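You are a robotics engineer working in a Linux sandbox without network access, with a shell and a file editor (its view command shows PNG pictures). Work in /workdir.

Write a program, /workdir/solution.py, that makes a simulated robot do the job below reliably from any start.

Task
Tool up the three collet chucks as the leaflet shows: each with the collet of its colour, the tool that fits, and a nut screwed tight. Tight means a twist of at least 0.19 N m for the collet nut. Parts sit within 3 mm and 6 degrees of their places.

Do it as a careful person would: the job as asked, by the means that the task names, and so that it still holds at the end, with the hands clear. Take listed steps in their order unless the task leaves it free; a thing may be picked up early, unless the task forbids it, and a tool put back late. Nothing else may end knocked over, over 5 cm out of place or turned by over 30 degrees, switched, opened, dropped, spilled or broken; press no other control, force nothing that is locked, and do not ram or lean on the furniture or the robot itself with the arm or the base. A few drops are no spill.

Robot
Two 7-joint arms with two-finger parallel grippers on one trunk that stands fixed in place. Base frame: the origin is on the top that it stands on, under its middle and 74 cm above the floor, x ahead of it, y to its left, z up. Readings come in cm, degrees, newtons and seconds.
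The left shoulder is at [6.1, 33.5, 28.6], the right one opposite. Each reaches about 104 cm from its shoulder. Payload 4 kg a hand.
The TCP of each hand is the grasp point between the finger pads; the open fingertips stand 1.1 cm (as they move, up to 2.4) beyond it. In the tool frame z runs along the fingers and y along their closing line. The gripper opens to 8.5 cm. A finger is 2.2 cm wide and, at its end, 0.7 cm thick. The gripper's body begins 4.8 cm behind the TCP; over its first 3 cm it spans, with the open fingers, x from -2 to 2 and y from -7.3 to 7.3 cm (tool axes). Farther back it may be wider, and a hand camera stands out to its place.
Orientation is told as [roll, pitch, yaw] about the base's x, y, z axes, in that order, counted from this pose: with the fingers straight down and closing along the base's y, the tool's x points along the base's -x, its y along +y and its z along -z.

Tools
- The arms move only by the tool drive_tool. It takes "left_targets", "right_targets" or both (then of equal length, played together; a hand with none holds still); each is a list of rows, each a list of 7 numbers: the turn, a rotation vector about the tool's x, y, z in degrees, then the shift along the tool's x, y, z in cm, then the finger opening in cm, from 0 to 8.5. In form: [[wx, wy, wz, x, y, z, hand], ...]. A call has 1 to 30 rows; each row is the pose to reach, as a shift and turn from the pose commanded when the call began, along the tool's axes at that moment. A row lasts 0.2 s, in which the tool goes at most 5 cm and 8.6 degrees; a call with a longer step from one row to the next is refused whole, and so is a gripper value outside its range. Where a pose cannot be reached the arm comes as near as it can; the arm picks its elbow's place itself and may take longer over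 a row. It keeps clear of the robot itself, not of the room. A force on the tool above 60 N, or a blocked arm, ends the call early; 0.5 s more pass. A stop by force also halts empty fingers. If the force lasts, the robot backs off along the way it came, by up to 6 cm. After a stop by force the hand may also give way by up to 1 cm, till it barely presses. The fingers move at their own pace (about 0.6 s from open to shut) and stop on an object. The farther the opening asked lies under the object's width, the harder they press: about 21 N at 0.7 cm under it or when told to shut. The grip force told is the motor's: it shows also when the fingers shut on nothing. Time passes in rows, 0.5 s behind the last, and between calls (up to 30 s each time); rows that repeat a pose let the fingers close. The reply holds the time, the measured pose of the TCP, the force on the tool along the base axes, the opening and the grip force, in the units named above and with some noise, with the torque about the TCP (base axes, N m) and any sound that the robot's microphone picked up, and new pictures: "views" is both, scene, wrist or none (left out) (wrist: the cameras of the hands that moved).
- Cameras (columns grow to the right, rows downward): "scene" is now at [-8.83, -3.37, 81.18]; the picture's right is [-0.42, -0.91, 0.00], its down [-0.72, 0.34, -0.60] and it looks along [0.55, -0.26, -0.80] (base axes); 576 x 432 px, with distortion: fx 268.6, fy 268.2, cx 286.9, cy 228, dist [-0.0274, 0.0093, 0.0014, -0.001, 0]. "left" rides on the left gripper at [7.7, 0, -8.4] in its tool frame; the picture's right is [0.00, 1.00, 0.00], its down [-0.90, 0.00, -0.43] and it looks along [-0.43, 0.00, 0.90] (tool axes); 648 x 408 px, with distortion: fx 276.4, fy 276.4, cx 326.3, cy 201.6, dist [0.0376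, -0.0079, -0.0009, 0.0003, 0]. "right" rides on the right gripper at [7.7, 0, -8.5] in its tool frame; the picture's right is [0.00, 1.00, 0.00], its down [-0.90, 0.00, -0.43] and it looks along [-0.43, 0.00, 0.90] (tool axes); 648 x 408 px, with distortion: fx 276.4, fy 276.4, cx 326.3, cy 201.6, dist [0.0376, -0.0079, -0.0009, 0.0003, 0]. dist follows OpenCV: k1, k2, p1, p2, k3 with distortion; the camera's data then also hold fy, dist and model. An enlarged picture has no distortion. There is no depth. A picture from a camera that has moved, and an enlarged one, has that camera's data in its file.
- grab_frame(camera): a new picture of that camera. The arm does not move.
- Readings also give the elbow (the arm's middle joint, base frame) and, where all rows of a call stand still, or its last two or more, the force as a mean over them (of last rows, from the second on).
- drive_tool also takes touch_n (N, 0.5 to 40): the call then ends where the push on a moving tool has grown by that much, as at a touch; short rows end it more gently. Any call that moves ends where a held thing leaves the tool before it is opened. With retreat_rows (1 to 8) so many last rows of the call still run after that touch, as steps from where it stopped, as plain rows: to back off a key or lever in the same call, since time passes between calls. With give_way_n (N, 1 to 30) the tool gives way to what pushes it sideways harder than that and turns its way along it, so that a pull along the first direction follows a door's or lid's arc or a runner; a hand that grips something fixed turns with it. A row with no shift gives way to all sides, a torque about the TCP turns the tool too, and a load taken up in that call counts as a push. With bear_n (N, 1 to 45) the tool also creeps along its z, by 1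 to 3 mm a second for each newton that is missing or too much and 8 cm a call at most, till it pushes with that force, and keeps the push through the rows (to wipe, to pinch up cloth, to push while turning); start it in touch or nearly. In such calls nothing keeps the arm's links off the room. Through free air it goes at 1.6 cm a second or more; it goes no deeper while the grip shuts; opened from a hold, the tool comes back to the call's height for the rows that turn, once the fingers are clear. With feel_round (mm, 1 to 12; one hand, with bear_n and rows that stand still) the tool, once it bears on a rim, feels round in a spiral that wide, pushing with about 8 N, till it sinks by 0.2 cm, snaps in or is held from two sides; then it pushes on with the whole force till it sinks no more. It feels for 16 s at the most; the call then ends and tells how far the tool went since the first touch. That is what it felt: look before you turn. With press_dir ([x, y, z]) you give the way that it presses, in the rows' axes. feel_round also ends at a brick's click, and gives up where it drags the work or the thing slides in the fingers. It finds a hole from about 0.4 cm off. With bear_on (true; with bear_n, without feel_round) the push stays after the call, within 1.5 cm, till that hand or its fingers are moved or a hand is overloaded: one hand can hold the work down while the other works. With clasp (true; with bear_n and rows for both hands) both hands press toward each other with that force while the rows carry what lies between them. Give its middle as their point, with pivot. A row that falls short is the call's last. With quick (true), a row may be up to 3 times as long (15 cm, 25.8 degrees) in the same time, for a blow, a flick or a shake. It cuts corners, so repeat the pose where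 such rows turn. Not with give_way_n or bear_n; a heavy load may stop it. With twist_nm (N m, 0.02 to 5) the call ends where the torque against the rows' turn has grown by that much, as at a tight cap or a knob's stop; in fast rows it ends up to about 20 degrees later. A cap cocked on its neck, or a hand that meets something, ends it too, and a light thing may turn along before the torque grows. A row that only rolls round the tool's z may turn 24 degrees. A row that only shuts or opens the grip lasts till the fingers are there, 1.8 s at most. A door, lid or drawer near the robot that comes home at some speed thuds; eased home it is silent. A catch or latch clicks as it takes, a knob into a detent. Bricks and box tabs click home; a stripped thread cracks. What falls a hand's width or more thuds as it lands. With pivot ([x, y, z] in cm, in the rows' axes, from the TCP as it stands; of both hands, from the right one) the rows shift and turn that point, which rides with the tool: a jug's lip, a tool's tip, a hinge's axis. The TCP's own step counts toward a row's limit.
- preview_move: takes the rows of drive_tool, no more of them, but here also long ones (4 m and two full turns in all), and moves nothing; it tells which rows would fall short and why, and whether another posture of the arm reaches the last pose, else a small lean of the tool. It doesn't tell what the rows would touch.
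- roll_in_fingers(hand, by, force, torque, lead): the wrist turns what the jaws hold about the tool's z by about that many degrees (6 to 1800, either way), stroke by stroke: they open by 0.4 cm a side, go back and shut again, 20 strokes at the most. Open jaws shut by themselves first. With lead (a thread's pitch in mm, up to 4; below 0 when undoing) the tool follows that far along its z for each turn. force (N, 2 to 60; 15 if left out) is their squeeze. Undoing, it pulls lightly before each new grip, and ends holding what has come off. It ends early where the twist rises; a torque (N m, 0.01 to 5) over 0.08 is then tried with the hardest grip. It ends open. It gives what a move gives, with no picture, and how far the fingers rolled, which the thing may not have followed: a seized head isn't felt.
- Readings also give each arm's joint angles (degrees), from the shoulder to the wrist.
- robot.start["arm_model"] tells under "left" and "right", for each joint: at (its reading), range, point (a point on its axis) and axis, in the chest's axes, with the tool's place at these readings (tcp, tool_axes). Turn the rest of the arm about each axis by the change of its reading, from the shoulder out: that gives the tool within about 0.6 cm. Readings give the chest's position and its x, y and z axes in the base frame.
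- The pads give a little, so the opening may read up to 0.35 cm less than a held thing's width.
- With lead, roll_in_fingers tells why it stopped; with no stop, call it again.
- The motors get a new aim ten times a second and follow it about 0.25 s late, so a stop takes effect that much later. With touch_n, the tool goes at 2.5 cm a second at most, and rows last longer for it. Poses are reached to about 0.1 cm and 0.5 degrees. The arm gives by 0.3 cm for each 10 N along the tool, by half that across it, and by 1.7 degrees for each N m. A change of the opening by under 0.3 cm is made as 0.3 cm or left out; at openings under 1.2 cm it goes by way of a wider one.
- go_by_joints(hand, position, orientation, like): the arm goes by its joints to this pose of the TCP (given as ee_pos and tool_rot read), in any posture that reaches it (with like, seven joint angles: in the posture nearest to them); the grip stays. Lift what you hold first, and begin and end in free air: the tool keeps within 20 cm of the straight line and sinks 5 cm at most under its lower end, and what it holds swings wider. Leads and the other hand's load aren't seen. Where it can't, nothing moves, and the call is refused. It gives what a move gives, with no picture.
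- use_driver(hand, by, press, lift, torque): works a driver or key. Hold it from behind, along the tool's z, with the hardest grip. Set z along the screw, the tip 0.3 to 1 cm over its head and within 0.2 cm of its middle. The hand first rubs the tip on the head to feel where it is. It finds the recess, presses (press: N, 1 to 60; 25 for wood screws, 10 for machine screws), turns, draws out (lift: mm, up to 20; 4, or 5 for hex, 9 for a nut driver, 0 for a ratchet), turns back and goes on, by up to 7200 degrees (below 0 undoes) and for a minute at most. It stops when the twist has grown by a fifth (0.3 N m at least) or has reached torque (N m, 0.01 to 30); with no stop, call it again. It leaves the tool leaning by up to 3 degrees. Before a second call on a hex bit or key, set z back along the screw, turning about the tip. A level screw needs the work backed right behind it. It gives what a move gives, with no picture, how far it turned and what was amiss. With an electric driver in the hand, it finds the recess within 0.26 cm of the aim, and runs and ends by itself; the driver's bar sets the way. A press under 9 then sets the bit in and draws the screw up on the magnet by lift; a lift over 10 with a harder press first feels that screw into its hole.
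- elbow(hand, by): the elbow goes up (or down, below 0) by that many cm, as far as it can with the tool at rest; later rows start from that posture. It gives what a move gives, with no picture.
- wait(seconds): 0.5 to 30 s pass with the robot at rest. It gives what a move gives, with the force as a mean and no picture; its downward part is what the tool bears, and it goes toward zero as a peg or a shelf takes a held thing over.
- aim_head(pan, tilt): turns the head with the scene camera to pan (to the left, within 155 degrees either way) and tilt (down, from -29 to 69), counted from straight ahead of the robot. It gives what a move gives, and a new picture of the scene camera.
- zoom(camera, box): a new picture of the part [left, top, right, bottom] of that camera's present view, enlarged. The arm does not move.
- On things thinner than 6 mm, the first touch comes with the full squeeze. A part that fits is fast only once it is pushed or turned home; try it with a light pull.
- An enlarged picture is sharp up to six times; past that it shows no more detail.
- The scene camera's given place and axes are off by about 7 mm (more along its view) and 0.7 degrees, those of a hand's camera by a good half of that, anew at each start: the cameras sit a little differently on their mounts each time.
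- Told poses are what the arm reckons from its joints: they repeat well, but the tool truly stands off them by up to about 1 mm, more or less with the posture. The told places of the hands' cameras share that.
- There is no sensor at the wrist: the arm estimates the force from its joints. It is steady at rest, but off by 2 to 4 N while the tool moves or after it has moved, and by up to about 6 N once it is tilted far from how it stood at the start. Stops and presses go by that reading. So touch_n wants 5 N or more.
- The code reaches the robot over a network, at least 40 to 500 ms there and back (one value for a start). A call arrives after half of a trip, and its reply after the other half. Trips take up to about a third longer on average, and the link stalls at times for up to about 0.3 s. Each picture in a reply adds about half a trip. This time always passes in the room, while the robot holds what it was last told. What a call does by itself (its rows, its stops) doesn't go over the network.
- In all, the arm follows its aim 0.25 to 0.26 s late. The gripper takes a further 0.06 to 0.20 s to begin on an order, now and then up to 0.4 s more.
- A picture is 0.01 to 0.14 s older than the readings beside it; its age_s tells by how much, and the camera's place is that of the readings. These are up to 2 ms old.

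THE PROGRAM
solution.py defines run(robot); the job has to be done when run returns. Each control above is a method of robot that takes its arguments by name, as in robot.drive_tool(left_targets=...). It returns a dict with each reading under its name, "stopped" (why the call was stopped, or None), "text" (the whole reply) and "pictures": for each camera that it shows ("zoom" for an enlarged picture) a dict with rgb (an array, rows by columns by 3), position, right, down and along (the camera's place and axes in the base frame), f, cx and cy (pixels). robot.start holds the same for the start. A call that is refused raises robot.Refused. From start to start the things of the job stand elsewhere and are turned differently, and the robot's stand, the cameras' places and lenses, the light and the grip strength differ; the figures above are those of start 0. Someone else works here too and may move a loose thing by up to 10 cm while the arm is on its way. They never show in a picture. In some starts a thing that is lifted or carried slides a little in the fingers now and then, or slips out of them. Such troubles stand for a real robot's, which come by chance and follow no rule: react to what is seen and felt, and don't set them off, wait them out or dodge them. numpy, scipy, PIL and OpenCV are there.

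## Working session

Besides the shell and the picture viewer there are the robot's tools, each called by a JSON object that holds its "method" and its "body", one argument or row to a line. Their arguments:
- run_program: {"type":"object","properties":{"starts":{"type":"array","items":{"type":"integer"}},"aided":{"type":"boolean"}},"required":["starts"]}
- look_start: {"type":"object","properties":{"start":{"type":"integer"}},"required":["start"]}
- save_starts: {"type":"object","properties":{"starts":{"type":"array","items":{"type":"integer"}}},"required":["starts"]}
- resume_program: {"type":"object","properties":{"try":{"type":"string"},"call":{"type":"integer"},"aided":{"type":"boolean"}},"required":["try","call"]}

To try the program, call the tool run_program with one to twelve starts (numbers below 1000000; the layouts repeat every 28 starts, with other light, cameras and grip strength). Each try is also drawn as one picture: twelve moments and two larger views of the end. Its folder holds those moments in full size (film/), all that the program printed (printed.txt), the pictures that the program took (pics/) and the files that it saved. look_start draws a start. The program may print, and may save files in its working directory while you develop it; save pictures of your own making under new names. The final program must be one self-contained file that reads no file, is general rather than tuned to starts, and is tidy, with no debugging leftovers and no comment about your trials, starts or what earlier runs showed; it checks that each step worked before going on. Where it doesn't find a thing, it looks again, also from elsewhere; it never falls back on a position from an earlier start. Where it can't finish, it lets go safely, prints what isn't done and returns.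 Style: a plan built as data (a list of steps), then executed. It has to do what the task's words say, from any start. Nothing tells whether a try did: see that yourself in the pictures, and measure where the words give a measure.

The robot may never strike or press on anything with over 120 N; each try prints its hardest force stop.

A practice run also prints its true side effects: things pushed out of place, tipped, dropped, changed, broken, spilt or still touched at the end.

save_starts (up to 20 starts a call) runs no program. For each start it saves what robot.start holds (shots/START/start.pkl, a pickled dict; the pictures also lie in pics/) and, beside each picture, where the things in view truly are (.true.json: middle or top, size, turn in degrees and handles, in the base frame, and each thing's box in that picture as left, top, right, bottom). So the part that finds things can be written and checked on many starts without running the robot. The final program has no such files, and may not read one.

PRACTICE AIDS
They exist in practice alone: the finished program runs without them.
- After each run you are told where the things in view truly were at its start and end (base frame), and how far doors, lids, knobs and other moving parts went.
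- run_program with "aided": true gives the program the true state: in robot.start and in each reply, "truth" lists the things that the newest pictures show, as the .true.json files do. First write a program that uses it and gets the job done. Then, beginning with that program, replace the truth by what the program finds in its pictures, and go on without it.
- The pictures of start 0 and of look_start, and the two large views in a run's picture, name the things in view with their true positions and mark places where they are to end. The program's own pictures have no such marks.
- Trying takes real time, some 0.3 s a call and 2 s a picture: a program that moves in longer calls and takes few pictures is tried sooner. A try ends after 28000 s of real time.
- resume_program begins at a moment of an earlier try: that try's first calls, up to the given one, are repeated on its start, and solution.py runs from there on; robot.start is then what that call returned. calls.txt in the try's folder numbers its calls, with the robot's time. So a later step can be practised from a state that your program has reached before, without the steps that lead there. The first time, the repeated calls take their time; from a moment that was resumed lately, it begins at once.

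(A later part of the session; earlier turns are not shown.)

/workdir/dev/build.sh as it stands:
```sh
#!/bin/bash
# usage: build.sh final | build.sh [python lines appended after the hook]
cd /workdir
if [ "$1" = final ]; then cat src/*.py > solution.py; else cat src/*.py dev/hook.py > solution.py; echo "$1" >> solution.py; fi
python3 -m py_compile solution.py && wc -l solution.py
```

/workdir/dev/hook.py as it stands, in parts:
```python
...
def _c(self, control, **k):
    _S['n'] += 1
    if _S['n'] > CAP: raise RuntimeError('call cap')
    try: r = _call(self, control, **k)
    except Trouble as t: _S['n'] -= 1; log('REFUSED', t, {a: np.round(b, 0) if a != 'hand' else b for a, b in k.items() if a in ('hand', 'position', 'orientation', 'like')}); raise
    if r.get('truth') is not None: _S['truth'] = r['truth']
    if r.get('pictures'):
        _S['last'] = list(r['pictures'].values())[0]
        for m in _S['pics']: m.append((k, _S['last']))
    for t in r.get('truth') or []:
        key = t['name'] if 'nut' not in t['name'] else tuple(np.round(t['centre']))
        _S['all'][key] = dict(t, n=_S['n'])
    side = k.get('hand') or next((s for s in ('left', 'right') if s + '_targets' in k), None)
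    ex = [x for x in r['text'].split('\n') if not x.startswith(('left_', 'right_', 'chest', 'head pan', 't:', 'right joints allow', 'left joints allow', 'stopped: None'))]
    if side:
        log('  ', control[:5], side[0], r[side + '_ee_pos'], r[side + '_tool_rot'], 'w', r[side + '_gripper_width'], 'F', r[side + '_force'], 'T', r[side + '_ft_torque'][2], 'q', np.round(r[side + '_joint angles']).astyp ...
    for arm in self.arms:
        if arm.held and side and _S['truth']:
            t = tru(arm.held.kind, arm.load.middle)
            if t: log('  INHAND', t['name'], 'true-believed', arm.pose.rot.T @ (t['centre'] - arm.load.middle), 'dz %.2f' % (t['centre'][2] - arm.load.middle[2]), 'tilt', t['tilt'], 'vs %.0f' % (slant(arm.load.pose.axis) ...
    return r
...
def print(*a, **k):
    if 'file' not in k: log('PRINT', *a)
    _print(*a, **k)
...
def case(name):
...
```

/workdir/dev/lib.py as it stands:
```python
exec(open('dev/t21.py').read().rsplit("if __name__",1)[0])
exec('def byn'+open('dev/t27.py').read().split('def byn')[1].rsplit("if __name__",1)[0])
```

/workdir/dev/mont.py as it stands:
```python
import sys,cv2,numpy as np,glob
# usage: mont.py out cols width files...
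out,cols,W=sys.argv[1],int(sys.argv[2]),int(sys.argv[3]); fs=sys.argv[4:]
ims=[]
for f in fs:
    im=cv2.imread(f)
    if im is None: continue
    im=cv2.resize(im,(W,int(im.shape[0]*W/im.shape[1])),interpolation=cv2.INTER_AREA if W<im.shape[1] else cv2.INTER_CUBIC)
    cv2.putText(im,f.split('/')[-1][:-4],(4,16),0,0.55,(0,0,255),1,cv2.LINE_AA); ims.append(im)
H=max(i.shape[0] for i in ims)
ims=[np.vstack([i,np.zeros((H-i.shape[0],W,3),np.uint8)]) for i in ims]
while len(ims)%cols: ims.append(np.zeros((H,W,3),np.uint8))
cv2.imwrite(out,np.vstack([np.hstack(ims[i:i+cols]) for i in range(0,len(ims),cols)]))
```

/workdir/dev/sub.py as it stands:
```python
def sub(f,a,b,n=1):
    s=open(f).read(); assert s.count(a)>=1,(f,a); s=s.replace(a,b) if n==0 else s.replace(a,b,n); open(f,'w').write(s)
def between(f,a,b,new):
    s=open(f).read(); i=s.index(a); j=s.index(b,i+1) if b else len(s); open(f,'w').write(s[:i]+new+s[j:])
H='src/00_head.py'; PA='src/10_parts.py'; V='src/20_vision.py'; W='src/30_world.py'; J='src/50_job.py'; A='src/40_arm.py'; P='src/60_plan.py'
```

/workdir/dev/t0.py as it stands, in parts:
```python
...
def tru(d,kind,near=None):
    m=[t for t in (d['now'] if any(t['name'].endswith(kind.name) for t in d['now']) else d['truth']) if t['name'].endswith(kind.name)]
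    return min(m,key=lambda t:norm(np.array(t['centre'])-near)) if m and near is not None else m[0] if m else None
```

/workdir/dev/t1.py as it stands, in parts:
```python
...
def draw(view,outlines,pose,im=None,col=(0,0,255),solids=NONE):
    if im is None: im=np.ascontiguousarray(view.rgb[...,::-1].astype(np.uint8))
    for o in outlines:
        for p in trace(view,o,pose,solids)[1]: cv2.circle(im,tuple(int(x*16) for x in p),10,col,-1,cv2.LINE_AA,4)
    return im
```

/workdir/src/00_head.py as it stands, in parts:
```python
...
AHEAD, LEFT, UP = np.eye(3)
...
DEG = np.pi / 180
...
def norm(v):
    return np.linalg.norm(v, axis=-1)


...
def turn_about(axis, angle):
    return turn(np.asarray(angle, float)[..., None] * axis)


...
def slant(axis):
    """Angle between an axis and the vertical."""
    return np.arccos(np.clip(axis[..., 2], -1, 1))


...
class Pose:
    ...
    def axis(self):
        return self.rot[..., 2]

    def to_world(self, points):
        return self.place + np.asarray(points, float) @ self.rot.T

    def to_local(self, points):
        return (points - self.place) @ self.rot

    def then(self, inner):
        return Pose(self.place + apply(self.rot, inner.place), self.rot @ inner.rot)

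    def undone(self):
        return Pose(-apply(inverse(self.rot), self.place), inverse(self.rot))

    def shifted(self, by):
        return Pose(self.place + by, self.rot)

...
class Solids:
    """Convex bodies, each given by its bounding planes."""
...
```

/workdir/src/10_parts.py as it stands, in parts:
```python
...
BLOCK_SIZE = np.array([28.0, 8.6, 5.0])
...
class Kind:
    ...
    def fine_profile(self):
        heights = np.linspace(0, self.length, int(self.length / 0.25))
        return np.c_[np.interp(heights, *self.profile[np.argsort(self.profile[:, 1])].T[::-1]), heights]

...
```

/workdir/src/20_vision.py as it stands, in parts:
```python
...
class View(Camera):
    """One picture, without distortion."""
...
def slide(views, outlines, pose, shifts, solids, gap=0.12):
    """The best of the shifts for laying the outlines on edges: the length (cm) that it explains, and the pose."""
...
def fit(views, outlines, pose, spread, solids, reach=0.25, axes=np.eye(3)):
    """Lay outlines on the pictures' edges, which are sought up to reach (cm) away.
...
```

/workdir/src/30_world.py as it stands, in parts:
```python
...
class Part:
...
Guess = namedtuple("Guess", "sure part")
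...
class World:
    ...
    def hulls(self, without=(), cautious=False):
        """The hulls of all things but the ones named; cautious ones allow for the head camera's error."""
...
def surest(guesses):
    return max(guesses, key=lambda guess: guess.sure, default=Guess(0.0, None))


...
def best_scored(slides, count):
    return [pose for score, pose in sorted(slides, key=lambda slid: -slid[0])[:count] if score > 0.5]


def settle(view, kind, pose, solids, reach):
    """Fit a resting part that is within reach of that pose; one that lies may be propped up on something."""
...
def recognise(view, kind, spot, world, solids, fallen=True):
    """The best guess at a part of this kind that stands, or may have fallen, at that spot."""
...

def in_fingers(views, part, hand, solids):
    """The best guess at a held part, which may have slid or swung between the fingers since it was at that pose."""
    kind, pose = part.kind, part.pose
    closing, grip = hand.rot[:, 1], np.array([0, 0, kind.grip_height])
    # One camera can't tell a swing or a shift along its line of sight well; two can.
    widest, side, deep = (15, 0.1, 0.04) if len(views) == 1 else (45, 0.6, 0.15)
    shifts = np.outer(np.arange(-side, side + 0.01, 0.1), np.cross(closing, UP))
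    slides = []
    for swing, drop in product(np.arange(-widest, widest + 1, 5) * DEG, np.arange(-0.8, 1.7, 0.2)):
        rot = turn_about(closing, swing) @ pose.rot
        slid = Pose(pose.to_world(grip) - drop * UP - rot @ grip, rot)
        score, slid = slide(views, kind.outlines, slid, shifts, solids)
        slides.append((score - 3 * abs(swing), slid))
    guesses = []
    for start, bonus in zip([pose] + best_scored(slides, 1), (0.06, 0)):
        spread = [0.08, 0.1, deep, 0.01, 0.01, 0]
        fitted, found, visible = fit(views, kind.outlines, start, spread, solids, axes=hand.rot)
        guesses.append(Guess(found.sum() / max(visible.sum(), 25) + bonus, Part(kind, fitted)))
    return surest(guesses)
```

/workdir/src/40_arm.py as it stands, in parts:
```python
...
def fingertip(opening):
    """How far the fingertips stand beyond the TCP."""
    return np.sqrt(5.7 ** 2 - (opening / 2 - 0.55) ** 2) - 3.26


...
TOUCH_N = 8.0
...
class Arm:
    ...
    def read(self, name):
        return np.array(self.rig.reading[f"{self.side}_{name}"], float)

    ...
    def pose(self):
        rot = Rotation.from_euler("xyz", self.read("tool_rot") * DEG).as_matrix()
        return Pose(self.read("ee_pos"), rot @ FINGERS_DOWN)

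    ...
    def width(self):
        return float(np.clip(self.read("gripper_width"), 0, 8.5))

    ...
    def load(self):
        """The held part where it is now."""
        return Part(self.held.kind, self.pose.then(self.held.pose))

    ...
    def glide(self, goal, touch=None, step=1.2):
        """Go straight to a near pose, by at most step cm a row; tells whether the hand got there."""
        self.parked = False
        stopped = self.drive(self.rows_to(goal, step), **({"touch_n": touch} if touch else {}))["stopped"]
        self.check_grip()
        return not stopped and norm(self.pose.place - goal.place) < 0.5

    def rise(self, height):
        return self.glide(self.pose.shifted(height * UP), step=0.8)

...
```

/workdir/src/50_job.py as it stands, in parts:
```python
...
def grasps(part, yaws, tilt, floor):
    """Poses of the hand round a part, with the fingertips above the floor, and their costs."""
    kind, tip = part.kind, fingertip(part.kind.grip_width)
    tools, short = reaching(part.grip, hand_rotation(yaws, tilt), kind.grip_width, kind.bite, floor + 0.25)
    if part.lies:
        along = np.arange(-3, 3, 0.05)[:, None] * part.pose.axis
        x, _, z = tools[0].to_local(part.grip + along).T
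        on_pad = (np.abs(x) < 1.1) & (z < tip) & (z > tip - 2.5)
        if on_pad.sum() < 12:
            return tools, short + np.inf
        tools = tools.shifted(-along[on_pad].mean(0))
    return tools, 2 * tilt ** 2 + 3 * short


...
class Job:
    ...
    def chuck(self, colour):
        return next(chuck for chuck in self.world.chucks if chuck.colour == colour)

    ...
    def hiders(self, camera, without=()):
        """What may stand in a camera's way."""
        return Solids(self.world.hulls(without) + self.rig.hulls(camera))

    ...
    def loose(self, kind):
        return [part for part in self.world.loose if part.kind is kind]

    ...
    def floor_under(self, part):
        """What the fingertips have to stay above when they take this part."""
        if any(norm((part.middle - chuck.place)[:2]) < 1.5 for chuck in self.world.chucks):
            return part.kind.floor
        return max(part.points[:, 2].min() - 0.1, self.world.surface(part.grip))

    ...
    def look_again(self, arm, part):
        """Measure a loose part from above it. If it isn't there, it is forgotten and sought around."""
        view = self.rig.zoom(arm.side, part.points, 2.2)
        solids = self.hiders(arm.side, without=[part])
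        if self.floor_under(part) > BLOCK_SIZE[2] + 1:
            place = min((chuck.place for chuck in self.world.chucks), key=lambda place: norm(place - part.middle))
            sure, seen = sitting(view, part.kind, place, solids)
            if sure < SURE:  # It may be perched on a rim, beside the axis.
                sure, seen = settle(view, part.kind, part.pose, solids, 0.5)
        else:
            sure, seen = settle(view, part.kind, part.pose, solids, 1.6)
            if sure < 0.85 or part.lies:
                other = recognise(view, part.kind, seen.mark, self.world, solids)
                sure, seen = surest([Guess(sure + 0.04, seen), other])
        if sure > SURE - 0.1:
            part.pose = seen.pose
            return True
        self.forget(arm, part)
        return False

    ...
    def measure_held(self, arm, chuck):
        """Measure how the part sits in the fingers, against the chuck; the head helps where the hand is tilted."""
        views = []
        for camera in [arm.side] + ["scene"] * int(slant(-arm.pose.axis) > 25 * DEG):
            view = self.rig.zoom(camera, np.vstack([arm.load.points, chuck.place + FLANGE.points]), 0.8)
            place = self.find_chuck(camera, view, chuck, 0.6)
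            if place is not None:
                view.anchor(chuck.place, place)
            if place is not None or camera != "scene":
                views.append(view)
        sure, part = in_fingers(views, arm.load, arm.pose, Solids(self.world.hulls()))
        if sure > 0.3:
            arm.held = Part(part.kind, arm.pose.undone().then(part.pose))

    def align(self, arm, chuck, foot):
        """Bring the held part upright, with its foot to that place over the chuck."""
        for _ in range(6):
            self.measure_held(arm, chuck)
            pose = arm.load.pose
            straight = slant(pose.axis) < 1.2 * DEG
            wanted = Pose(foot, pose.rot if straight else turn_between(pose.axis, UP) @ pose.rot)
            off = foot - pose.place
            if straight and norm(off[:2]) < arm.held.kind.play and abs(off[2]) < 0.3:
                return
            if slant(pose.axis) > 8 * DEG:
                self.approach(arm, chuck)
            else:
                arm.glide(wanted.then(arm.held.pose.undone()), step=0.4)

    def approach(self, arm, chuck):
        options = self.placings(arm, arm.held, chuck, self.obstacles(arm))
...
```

```bash
cd /workdir && cat > dev/t38.py <<'E'
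exec(open('dev/t21.py').read().split("if __name__")[0])
from multiprocessing import Pool
def one(f):
  try:
    d=case(f); j=d['job']; side=d['args'][0][1]; part=j.world.loose[d['args'][1][2]]
    if not d['pics'] or j.floor_under(part)>BLOCK_SIZE[2]+1: return None
    v=View(d['pics'][0][1],j.rig.mount_errors[side]); S=j.hiders(side,without=[part])
    sure,seen=settle(v,part.kind,part.pose,S,1.6)
    if sure>0.6: return (f,sure)
    t=tru(d,part.kind,seen.middle)
    return (f[5:22],round(sure,2),part.kind.name,'moved %.2f'%norm(seen.middle-part.middle),'turn %.0f'%(np.arccos(min(1,seen.pose.axis@part.pose.axis))/DEG),'true err %.1f'%(norm(seen.middle-t['centre']) if t else 99),'lean %.0f/%s'%(slant(seen.pose.axis)/DEG,t and t['tilt']))
  except Exception as e: return None
if __name__=='__main__':
    fs=sorted(glob.glob('runs/0[23]*/c*_look_again.pkl')+glob.glob('runs/01[6-9]*/c*_look_again.pkl'))
    with Pool(2) as p: R=[r for r in p.map(one,fs,4) if r]
    print(len(fs),len(R),'low',sum(len(r)>2 for r in R)); [print(*r) for r in sorted((r for r in R if len(r)>2 and r[1]>0.2),key=lambda r:r[1])]
E
time OMP_NUM_THREADS=1 python3 dev/t38.py
```

```text
677 673 low 85
027_start81/c277_ 0.21 edge finder moved 1.72 turn 0 true err 1.6 lean 0/0
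016_start16/c656_ 0.23 deburring brush moved 1.06 turn 1 true err 1.8 lean 83/86
027_start71/c722_ 0.24 nut moved 0.37 turn 0 true err 0.6 lean 0/163
027_start71/c757_ 0.24 nut moved 0.80 turn 0 true err 0.6 lean 0/163
021_start14/c443_ 0.26 edge finder moved 0.26 turn 0 true err 0.5 lean 0/10
016_start16/c908_ 0.29 deburring brush moved 1.14 turn 1 true err 1.8 lean 85/86
027_start59/c232_ 0.29 deburring brush moved 0.74 turn 0 true err 0.4 lean 0/9
027_start61/c220_ 0.29 edge finder moved 1.12 turn 0 true err 1.5 lean 0/0
021_start14/c510_ 0.3 edge finder moved 0.47 turn 0 true err 0.5 lean 0/10
016_start17/c251_ 0.31 edge finder moved 0.29 turn 0 true err 1.6 lean 0/0
027_start61/c199_ 0.32 deburring brush moved 0.85 turn 0 true err 0.5 lean 0/8
021_start14/c605_ 0.33 edge finder moved 0.20 turn 0 true err 0.4 lean 0/10
021_start14/c662_ 0.33 edge finder moved 0.21 turn 0 true err 0.5 lean 0/10
021_start26/c251_ 0.33 edge finder moved 1.25 turn 0 true err 1.5 lean 0/0
027_start71/c371_ 0.34 nut moved 1.52 turn 6 true err 1.5 lean 92/0
026_start28/c154_ 0.35 edge finder moved 0.99 turn 0 true err 1.5 lean 0/0
027_start63/c079_ 0.35 yellow collet moved 0.03 turn 2 true err 0.3 lean 80/83
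027_start59/c254_ 0.36 edge finder moved 0.80 turn 0 true err 1.5 lean 0/0
027_start71/c301_ 0.36 edge finder moved 1.58 turn 0 true err 1.5 lean 0/0
021_start22/c284_ 0.37 edge finder moved 0.91 turn 0 true err 1.5 lean 0/0
016_start16/c1047 0.38 deburring brush moved 1.04 turn 1 true err 1.9 lean 85/86
021_start18/c116_ 0.38 grinding point moved 1.52 turn 0 true err 1.6 lean 0/0
016_start16/c739_ 0.39 deburring brush moved 1.05 turn 2 true err 1.9 lean 86/86
016_start16/c571_ 0.4 deburring brush moved 1.04 turn 2 true err 1.9 lean 85/86
016_start16/c818_ 0.4 deburring brush moved 1.03 turn 2 true err 1.9 lean 85/86
021_start24/c290_ 0.41 nut moved 0.15 turn 0 true err 0.1 lean 0/180
021_start26/c097_ 0.41 green collet moved 0.25 turn 2 true err 0.2 lean 84/83
026_start40/c116_ 0.41 edge finder moved 0.09 turn 0 true err 0.1 lean 0/0
021_start22/c266_ 0.42 deburring brush moved 1.63 turn 0 true err 1.6 lean 0/0
016_start18/c485_ 0.44 grinding point moved 0.17 turn 3 true err 0.2 lean 87/91
027_start81/c144_ 0.45 red collet moved 0.23 turn 5 true err 0.2 lean 86/83
033_start132/c123 0.47 edge finder moved 0.27 turn 0 true err 0.1 lean 0/0
021_start14/c664_ 0.49 edge finder moved 0.02 turn 0 true err 1.4 lean 0/10
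029_start71/c019_ 0.49 nut moved 0.17 turn 3 true err 0.1 lean 164/163
021_start21/c448_ 0.5 nut moved 0.10 turn 0 true err 0.1 lean 0/180
027_start56/c214_ 0.5 edge finder moved 0.14 turn 0 true err 1.5 lean 0/0
021_start16/c208_ 0.51 red collet moved 0.13 turn 5 true err 0.1 lean 82/83
026_start53/c126_ 0.51 edge finder moved 0.35 turn 0 true err 0.1 lean 0/0
027_start59/c328_ 0.52 nut moved 0.11 turn 0 true err 0.0 lean 0/0
027_start61/c077_ 0.52 green collet moved 0.23 turn 1 true err 0.2 lean 84/83
027_start66/c249_ 0.52 deburring brush moved 0.26 turn 4 true err 0.6 lean 82/86
027_start69/c121_ 0.53 yellow collet moved 0.64 turn 2 true err 0.9 lean 80/83
016_start18/c489_ 0.54 grinding point moved 0.18 turn 5 true err 0.2 lean 90/91
021_start14/c134_ 0.54 yellow collet moved 0.58 turn 3 true err 0.7 lean 79/83
021_start21/c450_ 0.54 nut moved 0.11 turn 0 true err 0.1 lean 180/180
021_start22/c076_ 0.54 yellow collet moved 1.12 turn 7 true err 0.9 lean 80/83
021_start21/c174_ 0.55 red collet moved 0.88 turn 4 true err 0.7 lean 81/83
021_start21/c284_ 0.56 edge finder moved 0.57 turn 0 true err 0.2 lean 0/8
021_start26/c151_ 0.56 red collet moved 0.26 turn 5 true err 0.2 lean 88/83
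021_start26/c317_ 0.56 edge finder moved 0.17 turn 3 true err 0.2 lean 84/87
021_start26/c293_ 0.57 edge finder moved 0.15 turn 2 true err 0.4 lean 87/87
026_start48/c118_ 0.57 edge finder moved 0.08 turn 0 true err 0.1 lean 0/0
029_start71/c128_ 0.57 nut moved 0.13 turn 2 true err 0.1 lean 163/163
027_start76/c214_ 0.58 edge finder moved 0.22 turn 0 true err 0.1 lean 0/0
027_start66/c073_ 0.59 yellow collet moved 0.08 turn 4 true err 0.5 lean 81/83
027_start71/c303_ 0.59 edge finder moved 0.03 turn 0 true err 0.1 lean 0/0
016_start14/c232_ 0.6 edge finder moved 1.18 turn 0 true err 1.5 lean 0/0
real	0m24.105s
user	0m40.055s
sys	0m4.:00s
```

```bash
cd /workdir && python3 - <<'E'
exec(open('dev/sub.py').read())
sub(J,'''                other = recognise(view, part.kind, seen.mark, self.world, solids)
                sure, seen = surest([Guess(sure + 0.04, seen), other])
''','''                # A lying part may be half lost in a shadow: then it is enough that two looks agree.
                agreed = part.lies and sure > 0.3 and norm(seen.middle - part.middle) < 0.5
                other = recognise(view, part.kind, seen.mark, self.world, solids)
                sure, seen = surest([Guess(max(sure + 0.04, 0.5 * agreed), seen), other])
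''')
sub(J,'''            else:
                arm.glide(wanted.then(arm.held.pose.undone()), step=0.4)
''','''            elif not arm.glide(wanted.then(arm.held.pose.undone()), TOUCH_N, step=0.4):
                # Its foot has met the chuck, so it hangs that much lower than it seemed to.
                lower = np.clip(arm.load.pose.place[2] - chuck.top, 0, 1.5)
                arm.held.pose = arm.pose.undone().then(arm.load.pose.shifted(-lower * UP))
                arm.rise(1)
''')
E
sed -n '138,153p' runs/032_start133/calls.txt | tr '\n' '|'; echo; sed -n '140,165p' runs/032_start132/calls.txt | tr '\n' '|'; echo; ls runs/033_start132 | grep pkl | tr '\n' ' ' | cut -c1-1500; grep -n "STEP" runs/033_start132/log.txt | cut -c1-100 | sed -n 6,14p; cat dev/t34.py | head -30
```

```text
138 258.4 s drive_tool|139 259.5 s drive_tool|140 262.3 s drive_tool|141 262.4 s zoom|142 265.7 s go_by_joints|143 267.1 s go_by_joints|144 267.1 s zoom|145 268.6 s drive_tool|146 273.8 s drive_tool|147 273.8 s zoom|148 274.9 s drive_tool|149 278.5 s drive_tool|150 281.9 s go_by_joints|151 284.8 s go_by_joints|152 284.8 s zoom|153 285.0 s zoom|
140 252.8 s drive_tool|141 257.9 s drive_tool|142 258.0 s zoom|143 259.2 s drive_tool|144 262.8 s drive_tool|145 271.5 s go_by_joints|146 272.7 s go_by_joints|147 272.7 s zoom|148 275.5 s drive_tool|149 275.5 s zoom|150 277.5 s drive_tool|151 277.5 s zoom|152 279.1 s drive_tool|153 279.2 s zoom|154 280.6 s drive_tool|155 280.7 s zoom|156 282.6 s drive_tool|157 282.6 s zoom|158 284.4 s drive_tool|159 286.1 s drive_tool|160 287.5 s drive_tool|161 287.6 s zoom|162 289.4 s drive_tool|163 289.4 s zoom|164 291.3 s drive_tool|165 291.4 s zoom|
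c036_scan.pkl c038_look_again.pkl c041_grip.pkl c046_measure_held.pkl c048_measure_held.pkl c052_inspect.pkl c056_look_again.pkl c059_grip.pkl c064_measure_held.pkl c066_measure_held.pkl c070_inspect.pkl c072_look_again.pkl c075_grip.pkl c079_measure_held.pkl c081_measure_held.pkl c085_inspect.pkl c088_look_again.pkl c091_grip.pkl c096_measure_held.pkl c098_measure_held.pkl c102_inspect.pkl c104_look_again.pkl c107_grip.pkl c112_measure_held.pkl c114_measure_held.pkl c118_inspect.pkl c121_inspect.pkl c123_look_again.pkl c126_grip.pkl c131_measure_held.pkl c133_measure_held.pkl c137_inspect.pkl c140_inspect.pkl 
58:[36 48s] STEP 5 put the yellow collet into the yellow chuck
93:[53 89s] STEP 6 put the green collet into the green chuck
129:[71 125s] STEP 7 put the red collet into the red chuck
161:[86 152s] STEP 8 put the grinding point into the yellow chuck
196:[103 187s] STEP 9 put the deburring brush into the green chuck
234:[122 222s] STEP 10 put the edge finder into the red chuck
exec(open('dev/lib.py').read())
d=case(byn('033_start132','measure_held')[-2]); j=d['job']; arm=j.arms[1]; chuck=j.chuck('red'); out=[]
class A2(type(arm)):
    pose=None; width=0.99
arm.__class__=A2
print(arm.held.pose.place,arm.held.pose.axis)
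for n in (176,178,180,182,184,186,191,193,195,197,199,201,206,208):
    p=pic('runs/032_start132/pics/%d_zoom.png'%n); arm.pose=told_pose(p).then(j.rig.mounts['left'].undone())
    v=View(p,j.rig.mount_errors['left']); j.rig.zoom=lambda *a: v
    j.measure_held(arm,chuck); L_=arm.load.pose
    print(n,'foot',(L_.place-chuck.at(0)).round(2),'axis',(L_.axis[:2]/DEG).round(1),'in hand',arm.held.pose.place.round(2),'swing %.1f'%(np.arctan2(arm.held.pose.axis[0],-arm.held.pose.axis[2])/DEG),'tcp',arm.pose.place.round(2))
    out.append('/tmp/l%d.png'%n); cv2.imwrite(out[-1],draw(v,arm.held.kind.outlines,L_))
os.system('python3 dev/mont.py /tmp/m.png 2 648 '+' '.join(out[:2]+out[5:7]))
```

```bash
cd /workdir && dev/build.sh "
def _f132(job):
    job.rig.reading = job.rig.robot.start; arm = next(a for a in job.arms if a.held); job.insert(arm, job.chuck('red'))
RESUME(('033_start132/c131', 10, 10, _f132))"
```

```text
2086 solution.py
```

{"method": "resume_program", "body": {
  "try": "032_start132",
  "call": 144,
  "aided": true
}}

```text
start 132: the program ran to its end; ended at 327 s after 56 calls; force stops 0; side effects: ch finder is still touched; picture: runs/036_start132/film.png
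truly, at the start (base frame, cm): yellow collet middle [58.9, -2.6, 1.7], turned -103.0 degrees; grinding point middle [70.0, 7.0, 3.9], turned 180.0 degrees; green collet middle [72.3, 25.2, 1.7], turned 73.0 degrees; deburring brush middle [64.5, 7.0, 3.9], turned -180.0 degrees; red collet middle [37.8, -5.9, 1.7], turned 0.0 degrees; edge finder middle [75.5, 7.0, 3.9], turned 180.0 degrees; collet nut middle [29.9, 23.8, 1.0], turned -9.0 degrees; collet nut middle [8.5, 19.7, 1.0], turned 18.0 degrees; collet nut middle [2.1, 10.4, 1.0], turned 127.0 degrees; leaflet middle [55.2, -23.4, 13.3], turned -173.0 degrees
truly, at the end (base frame, cm): yellow collet middle [51.5, 10.0, 8.9], turned -38.0 degrees; grinding point middle [51.5, 10.0, 10.1], turned -179.0 degrees; green collet middle [42.0, 10.0, 8.9], turned -9.0 degrees; deburring brush middle [42.0, 10.0, 10.1], turned 165.0 degrees; red collet middle [32.5, 10.0, 8.9], turned 38.0 degrees; edge finder middle [32.9, 10.1, 14.1], turned 30.0 degrees; collet nut middle [29.9, 23.8, 1.0], turned -9.0 degrees; collet nut middle [8.5, 19.7, 1.0], turned 18.0 degrees; collet nut middle [2.1, 10.4, 1.0], turned 127.0 degrees; leaflet middle [55.2, -23.4, 13.3], turned -173.0 degrees
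Traceback (most recent call last):
  File "solution.py", line 2007, in run
    try: _run(robot)
         ~~~~^^^^^^^
  File "solution.py", line 1898, in run
    job, left = Job(robot), PLAN
                ~~~^^^^^^^
  File "solution.py", line 2081, in _i2
    if len(cases[k]) > 3: cases[k][3](self)
                          ~~~~~~~~~~~^^^^^^
  File "solution.py", line 2085, in _f132
    job.rig.reading = job.rig.robot.start; arm = next(a for a in job.arms if a.held); job.insert(arm, job.chuck('red'))
                                                                                      ~~~~~~~~~~^^^^^^^^^^^^^^^^^^^^^^^
  File "solution.py", line 1749, in insert
    raise Trouble(f"the {kind.name} does not go into the {chuck.colour} chuck")
<run_path>.Trouble: the edge finder does not go into the red chuck
```

```bash
cd /workdir && grep -v "CHUCK\|  GL" runs/036_start132/log.txt | sed -e "s/ T .* q .*\] / /" -e 's/true-believed//' | cut -c1-190 | head -60; cd runs/036_start132; python3 ../../dev/mont.py /tmp/m.png 3 500 $(ls o*held.jpg | head -6)
```

```text
[0 246s] RESUMED 033_start132/c131
[1 271s]    go_by l [33.09, 10.21, 25.15] [0.0, 13.9, 15.1] w 0.99 F [1.1, 0.0, -1.1] 
[1 271s]   INHAND edge finder  [-0.68 -0.06  1.38] dz -1.50 tilt 0 vs 0
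[2 272s]    go_by l [33.13, 10.17, 20.0] [0.0, 13.9, 15.1] w 0.99 F [-0.1, -1.5, 0.9] 
[2 272s]   INHAND edge finder  [-0.64 -0.01  1.33] dz -1.45 tilt 0 vs 0
[2 272s] AT cost 1.6 cpu 0.1
[3 272s] HELD edge finder [32.61 10.03 16.13] sl1.1 ERR [-0.29 -0.07  1.03] tilt 0 in hand [-1.31 -0.02  7.27] [ 0.26  0.01 -0.97] sure 0.68
[4 274s]    drive l [33.01, 10.14, 19.06] [0.0, 13.9, 15.1] w 0.99 F [0.1, -1.4, 1.9] ["stopped in row 6 (left hand): the force on the tool changed by as much as was asked; the commanded pos
[4 274s]   INHAND edge finder  [-0.58  0.02  0.98] dz -1.09 tilt 0 vs 1
[5 276s]    drive l [33.0, 10.13, 20.04] [0.0, 13.9, 15.1] w 0.99 F [0.0, -0.4, -0.8] 
[5 276s]   INHAND edge finder  [-0.32  0.03 -0.1 ] dz 0.02 tilt 0 vs 1
[6 276s] HELD edge finder [32.38 10.   15.69] sl4.4 ERR [-0.42 -0.1   0.59] tilt 0 in hand [-1.01  0.03  7.82] [ 0.16  0.   -0.99] sure 0.68
[7 277s]    drive l [32.85, 10.05, 19.08] [0.0, 9.2, 15.2] w 0.99 F [-0.9, -0.5, -0.8] 
[7 277s]   INHAND edge finder  [-0.5  -0.03  0.42] dz -0.50 tilt 5 vs 0
[8 277s] HELD edge finder [32.59 10.01 14.7 ] sl0.3 ERR [-0.41 -0.09  0.5 ] tilt 5 in hand [-1.02  0.03  7.82] [ 0.17  0.   -0.99] sure 0.70
[9 279s]    drive l [32.85, 10.05, 19.07] [0.0, 9.3, 15.2] w 0.99 F [-0.9, -0.5, -0.8] 
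[9 279s]   INHAND edge finder  [-0.5  -0.02  0.42] dz -0.49 tilt 4 vs 0
[10 279s] HELD edge finder [32.58 10.02 14.69] sl0.2 ERR [-0.42 -0.08  0.49] tilt 4 in hand [-1.02  0.04  7.81] [ 0.17  0.   -0.99] sure 0.70
[11 281s]    drive l [32.82, 10.05, 19.03] [0.0, 9.0, 15.2] w 0.99 F [-1.9, -0.6, 0.0] ["stopped in row 6 (left hand): the force on the tool changed by as much as was asked; the commanded po
[11 281s]   INHAND edge finder  [-0.51 -0.04  0.48] dz -0.55 tilt 5 vs 1
[12 283s]    drive l [32.83, 10.05, 19.03] [0.1, 9.5, 15.2] w 0.99 F [-1.8, -0.5, 0.2] 
[12 283s]   INHAND edge finder  [-0.55 -0.04  0.47] dz -0.56 tilt 4 vs 0
[13 283s] HELD edge finder [32.55 10.02 14.66] sl0.2 ERR [-0.45 -0.08  0.56] tilt 4 in hand [-1.03  0.04  7.81] [ 0.17 -0.   -0.99] sure 0.71
[14 285s]    drive l [32.85, 10.04, 19.03] [0.1, 9.5, 15.3] w 0.99 F [-1.3, -1.0, 0.3] ["stopped in row 7 (left hand): the force on the tool changed by as much as was asked; the commanded po
[14 285s]   INHAND edge finder  [-0.53 -0.03  0.48] dz -0.56 tilt 4 vs 0
[15 286s]    drive l [32.83, 10.03, 19.03] [0.1, 9.5, 15.2] w 0.99 F [-1.5, -1.1, -0.2] 
[15 286s]   INHAND edge finder  [-0.55 -0.02  0.47] dz -0.56 tilt 4 vs 0
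[16 286s] HELD edge finder [32.56 10.01 14.66] sl0.3 ERR [-0.44 -0.09  0.56] tilt 4 in hand [-1.04  0.06  7.8 ] [ 0.17 -0.   -0.99] sure 0.70
[17 288s]    drive l [32.93, 10.03, 19.08] [0.1, 9.5, 15.2] w 0.99 F [-2.0, -1.2, 0.2] 
[17 288s]   INHAND edge finder  [-0.55 -0.03  0.53] dz -0.61 tilt 4 vs 0
[18 288s] HELD edge finder [32.61 10.   14.72] sl0.4 ERR [-0.49 -0.1   0.62] tilt 4 in hand [-0.99  0.07  7.81] [ 0.16 -0.01 -0.99] sure 0.65
[19 290s]    drive l [33.03, 10.15, 19.07] [0.1, 9.5, 15.2] w 0.99 F [-1.8, -1.8, -0.3] 
[19 290s]   INHAND edge finder  [-0.58 -0.05  0.52] dz -0.61 tilt 4 vs 0
[20 290s] HELD edge finder [32.73 10.09 14.71] sl0.3 ERR [-0.47 -0.11  0.61] tilt 4 in hand [-0.99  0.03  7.8 ] [ 0.16 -0.   -0.99] sure 0.67
[21 291s]    drive l [33.03, 10.04, 19.08] [0.1, 9.5, 15.3] w 0.99 F [-1.3, -1.2, -0.5] 
[21 291s]   INHAND edge finder  [-0.58 -0.01  0.53] dz -0.62 tilt 4 vs 0
[22 291s] HELD edge finder [32.72 10.   14.72] sl0.4 ERR [-0.48 -0.1   0.62] tilt 4 in hand [-0.99  0.05  7.8 ] [ 0.16 -0.   -0.99] sure 0.64
[23 294s]    drive l [32.99, 10.02, 19.08] [0.1, 9.5, 15.2] w 0.99 F [-0.8, -1.4, -0.4] ["stopped in row 7 (left hand): the force on the tool changed by as much as was asked; the commanded p
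[23 294s]   INHAND edge finder  [-0.53  0.    0.54] dz -0.62 tilt 4 vs 0
[24 295s]    drive l [33.0, 10.02, 19.08] [0.1, 9.5, 15.2] w 0.99 F [-0.7, -1.5, -0.6] 
[24 295s]   INHAND edge finder  [-0.61 -0.02  0.53] dz -0.62 tilt 4 vs 0
[25 295s] HELD edge finder [32.69  9.98 14.73] sl0.5 ERR [-0.51 -0.12  0.63] tilt 4 in hand [-0.98  0.06  7.8 ] [ 0.16 -0.01 -0.99] sure 0.68
[26 297s]    drive l [32.77, 10.03, 19.05] [0.1, 9.5, 15.2] w 0.99 F [0.3, -0.6, -0.7] 
[26 297s]   INHAND edge finder  [-0.54 -0.01  0.51] dz -0.60 tilt 4 vs 0
[27 297s] HELD edge finder [32.41  9.97 14.71] sl1.1 ERR [-0.49 -0.13  0.61] tilt 4 in hand [-0.88  0.05  7.81] [ 0.15 -0.01 -0.99] sure 0.69
[28 298s]    drive l [32.87, 10.02, 19.06] [0.1, 9.5, 15.3] w 0.99 F [-0.1, -0.1, -0.3] 
[28 298s]   INHAND edge finder  [-0.6   0.    0.52] dz -0.62 tilt 4 vs 1
[29 298s] HELD edge finder [32.47  9.97 14.73] sl1.9 ERR [-0.53 -0.13  0.63] tilt 4 in hand [-0.79  0.08  7.81] [ 0.13 -0.01 -0.99] sure 0.72
[30 300s]    drive l [32.66, 10.01, 19.05] [-0.4, 7.8, 15.2] w 0.99 F [0.4, -0.6, -0.3] 
[30 300s]   INHAND edge finder  [-0.61  0.01  0.53] dz -0.61 tilt 5 vs 0
[31 300s] HELD edge finder [32.35  9.95 14.71] sl1.0 ERR [-0.55 -0.15  0.61] tilt 5 in hand [-0.69  0.1   7.81] [ 0.12 -0.01 -0.99] sure 0.75
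[32 302s]    drive l [32.76, 10.04, 19.05] [-0.4, 7.8, 15.2] w 0.99 F [0.1, -0.6, -0.2] 
[32 302s]   INHAND edge finder  [-0.64 -0.03  0.53] dz -0.61 tilt 5 vs 1
[33 302s] HELD edge finder [32.42  9.95 14.72] sl1.5 ERR [-0.58 -0.15  0.62] tilt 5 in hand [-0.63  0.09  7.82] [ 0.11 -0.02 -0.99] sure 0.76
[34 304s]    drive l [32.63, 10.12, 19.05] [-0.9, 6.6, 15.2] w 0.99 F [0.7, -1.0, 1.6] 
[34 304s]   INHAND edge finder  [-0.68 -0.08  0.54] dz -0.61 tilt 6 vs 0
[35 304s] HELD edge finder [32.38 10.   14.71] sl0.6 ERR [-0.62 -0.1   0.61] tilt 6 in hand [-0.59  0.07  7.82] [ 0.1  -0.01 -0.99] sure 0.75
[36 305s]    drive l [32.64, 10.12, 19.05] [-0.9, 6.6, 15.2] w 0.99 F [0.8, -1.0, 1.7] 
[36 305s]   INHAND edge finder  [-0.68 -0.06  0.54] dz -0.61 tilt 6 vs 1
[37 307s]    drive l [32.67, 10.07, 19.08] [-0.9, 6.6, 15.2] w 0.99 F [0.1, -0.6, 0.1] ["stopped in row 7 (left hand): the force on the tool changed by as much as was asked; the commanded po
```

View /tmp/m.png

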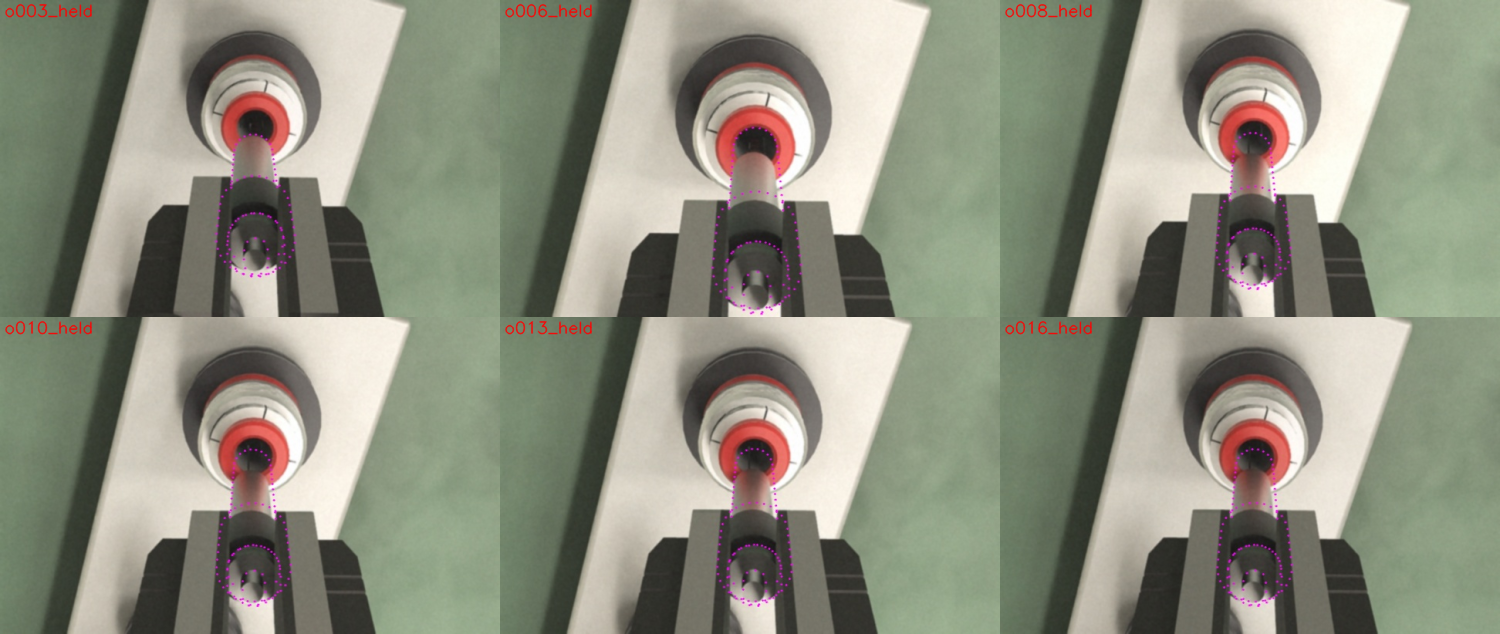

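```bash
cd /workdir && python3 - <<'E'
exec(open('dev/sub.py').read())
between(W,'def in_fingers(',None,'''def on_pads(hand, width, points):
    """Which of the points lie between the pads of a hand that is open by that width."""
    x, _, z = hand.to_local(points).T
    return (np.abs(x) < 1.1) & (z < fingertip(width)) & (z > fingertip(width) - 2.5)


def in_fingers(views, part, hand, width, solids):
    """The best guess at a held part, which may have slid or swung between the fingers since it was at that pose."""
    kind, pose = part.kind, part.pose
    closing, grip = hand.rot[:, 1], np.array([0, 0, kind.grip_height])
    radii, heights = kind.fine_profile.T

    def too_thick(pose):
        return np.any(2 * radii[on_pads(hand, width, pose.to_world(np.outer(heights, UP)))] > width + 0.3)

    # One camera can't tell a swing or a shift along its line of sight well; two can.
    widest, side, deep = (15, 0.1, 0.04) if len(views) == 1 else (45, 0.6, 0.15)
    shifts = np.outer(np.arange(-side, side + 0.01, 0.1), np.cross(closing, UP))
    slides = []
    for swing, drop in product(np.arange(-widest, widest + 1, 5) * DEG, np.arange(-0.8, 1.9, 0.2)):
        rot = turn_about(closing, swing) @ pose.rot
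        slid = Pose(pose.to_world(grip) - drop * UP - rot @ grip, rot)
        if not too_thick(slid):
            score, slid = slide(views, kind.outlines, slid, shifts, solids)
            slides.append((score - 3 * abs(swing), slid))
    guesses = []
    for start, bonus in zip([pose] + best_scored(slides, 1), (0.06 - 0.3 * too_thick(pose), 0)):
        spread = [0.08, 0.1, deep, 0.01, 0.01, 0]
        fitted, found, visible = fit(views, kind.outlines, start, spread, solids, axes=hand.rot)
        guesses.append(Guess(found.sum() / max(visible.sum(), 25) + bonus, Part(kind, fitted)))
    return surest(guesses)


''')
sub(J,"in_fingers(views, arm.load, arm.pose, Solids","in_fingers(views, arm.load, arm.pose, arm.width, Solids")
sub(J,'''    kind, tip = part.kind, fingertip(part.kind.grip_width)
''','''    kind = part.kind
''')
sub(J,'''        x, _, z = tools[0].to_local(part.grip + along).T
        on_pad = (np.abs(x) < 1.1) & (z < tip) & (z > tip - 2.5)
''','''        on_pad = on_pads(tools[0], kind.grip_width, part.grip + along)
''')
E
cat > dev/t39.py <<'E'
exec(open('dev/t21.py').read().split("if __name__")[0])
from multiprocessing import Pool
def one(f):
  try:
    d=case(f); j=d['job']; side=d['args'][0][1]; arm=next(a for a in j.arms if a.side==side); chuck=j.chuck(d['args'][1][1])
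    pics=iter(d['pics']); j.rig.zoom=lambda cam,*a: View(next(pics)[1],j.rig.mount_errors[cam])
    t=tru(d,arm.held.kind,arm.load.middle); b=arm.load.middle-t['centre']
    j.measure_held(arm,chuck); e=arm.load.middle-t['centre']
    return f[5:22],arm.held.kind.name,arm.width,b.round(2),e.round(2),round(slant(arm.load.pose.axis)/DEG),t['tilt']
  except Exception as e: return None
if __name__=='__main__':
    fs=sorted(sum((glob.glob('runs/%s*/c*_measure_held.pkl'%r) for r in sys.argv[2:]),[]))
    with Pool(2) as p: R=[r for r in p.map(one,fs,4) if r]
    pickle.dump(R,open(sys.argv[1],'wb')); print(len(fs),len(R))
    if len(R)<30: [print(*r) for r in R[:8]]
    for k in sorted({r[1] for r in R}):
        ws=np.array([r[2] for r in R if r[1]==k]); es=np.array([r[4] for r in R if r[1]==k]); print(k,len(ws),'width',np.percentile(ws,[0,2,10,50,100]).round(2),'bad xy',(norm(es[:,:2])>0.3).sum(),'bad z',(abs(es[:,2])>0.45).sum())
E
OMP_NUM_THREADS=1 python3 dev/t39.py /tmp/a.pkl 036; time OMP_NUM_THREADS=1 python3 dev/t39.py /tmp/new.pkl 021 026 027
```

```text
23 23
036_start132/c002 edge finder 0.99 [-0.3  -0.07  1.45] [-0.58 -0.16 -0.09] 15 0
036_start132/c005 edge finder 0.99 [-0.32 -0.11 -0.02] [-0.6  -0.17  0.03] 14 0
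036_start132/c007 edge finder 0.99 [-0.42 -0.08  0.5 ] [-0.6  -0.12 -0.07] 10 5
036_start132/c009 edge finder 0.99 [-0.42 -0.09  0.49] [-0.6  -0.13 -0.08] 10 4
036_start132/c012 edge finder 0.99 [-0.46 -0.08  0.56] [-0.62 -0.12 -0.02] 10 4
036_start132/c015 edge finder 0.99 [-0.45 -0.1   0.56] [-0.62 -0.13 -0.01] 10 4
036_start132/c017 edge finder 0.99 [-0.44 -0.09  0.61] [-0.58 -0.12 -0.16] 10 4
036_start132/c019 edge finder 0.99 [-0.49 -0.08  0.61] [-0.67 -0.14  0.04] 10 4
edge finder 23 width [0.99 0.99 0.99 0.99 0.99] bad xy 23 bad z 0
718 718
deburring brush 96 width [1.47 1.47 1.47 1.48 1.5 ] bad xy 0 bad z 0
edge finder 107 width [1.   1.   1.36 1.4  1.41] bad xy 20 bad z 0
green collet 62 width [2.3  2.3  2.32 2.37 2.51] bad xy 0 bad z 0
grinding point 120 width [1.43 1.45 1.47 1.48 1.49] bad xy 1 bad z 0
nut 208 width [3.96 4.03 4.05 4.15 4.22] bad xy 0 bad z 0
red collet 62 width [2.3  2.3  2.33 2.38 2.52] bad xy 0 bad z 0
yellow collet 63 width [2.31 2.31 2.33 2.37 2.54] bad xy 0 bad z 0
real	2m10.384s
user	4m13.230s
sys	0m3.237s
```

```bash
cd /workdir && python3 - <<'E'
import pickle,numpy as np
R=pickle.load(open('/tmp/new.pkl','rb'))
for r in R:
    if (np.linalg.norm(r[4][:2])>0.3 or r[2]<1.3) : print(*r)
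E
cat > dev/t40.py <<'E'
exec(open('dev/t21.py').read().split("if __name__")[0])
out=[]
for n,f in enumerate(sys.argv[1:]):
    d=case(glob.glob('runs/'+f+'*measure_held.pkl')[0]); j=d['job']; side=d['args'][0][1]; arm=next(a for a in j.arms if a.side==side); chuck=j.chuck(d['args'][1][1])
    v=View(d['pics'][0][1],j.rig.mount_errors[side]); j.rig.zoom=lambda *a: v
    t=tru(d,arm.held.kind,arm.load.middle); j.measure_held(arm,chuck); k=arm.held.kind; S=Solids(j.world.hulls())
    tp=Pose(np.array(t['centre'])-3.5*UP-[0.08,0.08,0])
    for tag,p in (('fit',arm.load.pose),('true',tp)):
        q,fo,vi=fit([v],k.outlines,p,[0.08,0.1,.04,.01,.01,0],S,axes=arm.pose.rot)
        print(f,tag,fo,vi,'%.1f'%slide([v],k.outlines,q,np.zeros((1,3)),S)[0],(q.place-p.place).round(2))
        out.append('/tmp/l%d%s.png'%(n,tag)); cv2.imwrite(out[-1],draw(v,k.outlines,q)[:,170:480])
os.system('python3 dev/mont.py /tmp/m.png 4 400 '+' '.join(out))
E
python3 dev/t40.py 036_start132/c002 036_start132/c005
```

```text
021_start14/c671_ edge finder 1.0 [-0.07  0.1   1.33] [-0.21  0.14 -0.04] 10 10
021_start14/c673_ edge finder 1.0 [-0.01  0.13  1.29] [-0.3   0.34 -0.1 ] 10 12
021_start14/c675_ edge finder 1.0 [-0.04  0.01  1.37] [-0.25  0.17  0.03] 14 12
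021_start14/c677_ edge finder 1.0 [-0.06  0.    1.35] [-0.27  0.17  0.02] 14 12
021_start14/c679_ edge finder 1.0 [-0.06  0.1   1.36] [-0.3   0.23  0.01] 14 11
021_start14/c681_ edge finder 1.0 [-0.77  0.4   1.39] [-0.72  0.43 -0.21] 2 3
021_start14/c685_ edge finder 1.0 [-0.35  0.22  1.32] [-0.54  0.41  0.  ] 15 8
021_start14/c687_ edge finder 1.0 [-0.29  0.18  1.33] [-0.44  0.36 -0.05] 10 8
026_start40/c125_ edge finder 1.36 [ 0.22 -0.46 -0.17] [ 0.29 -0.36  0.42] 5 6
026_start40/c131_ edge finder 1.36 [ 0.26 -0.16  0.22] [ 0.25 -0.17  0.21] 0 1
027_start61/c230_ edge finder 1.4 [ 0.23 -0.34 -0.1 ] [ 0.31 -0.3  -0.11] 1 7
027_start61/c232_ edge finder 1.4 [ 0.29 -0.25 -0.07] [ 0.21 -0.23  0.12] 5 7
027_start79/c507_ edge finder 1.39 [-0.13  0.25 -0.1 ] [0.03 0.33 0.03] 0 6
027_start79/c510_ edge finder 1.39 [-0.06  0.32  0.12] [-0.06  0.33  0.14] 0 6
027_start79/c513_ edge finder 1.39 [0.04 0.34 0.14] [0.04 0.33 0.14] 1 6
027_start79/c516_ edge finder 1.39 [0.02 0.34 0.04] [0.01 0.32 0.04] 1 6
027_start79/c519_ edge finder 1.39 [0.01 0.33 0.13] [0.02 0.33 0.15] 1 6
027_start79/c523_ edge finder 1.39 [-0.01  0.32  0.12] [-0.11  0.3   0.14] 1 6
027_start79/c527_ edge finder 1.39 [-0.12  0.31  0.12] [-0.12  0.31  0.12] 1 6
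027_start79/c530_ edge finder 1.39 [-0.14  0.31  0.09] [-0.12  0.28  0.09] 1 6
027_start79/c533_ edge finder 1.39 [-0.11  0.26  0.15] [0.   0.31 0.12] 1 6
027_start81/c206_ grinding point 1.49 [-0.05 -0.12 -0.15] [-0.11 -0.32 -0.08] 0 7
036_start132/c002 fit [17 31 11 27 10] [59 59 19 34 19] 6.9 [ 0.01 -0.01  0.  ]
036_start132/c002 true [32 37 11 26 13] [57 38 23 34 17] 6.0 [ 0.12  0.07 -0.  ]
036_start132/c005 fit [25 37 13 27  9] [59 58 19 34 15] 6.9 [-0.    0.05  0.  ]
036_start132/c005 true [31 38 11 25 12] [57 39 23 34 17] 6.0 [0.09 0.06 0.  ]
```

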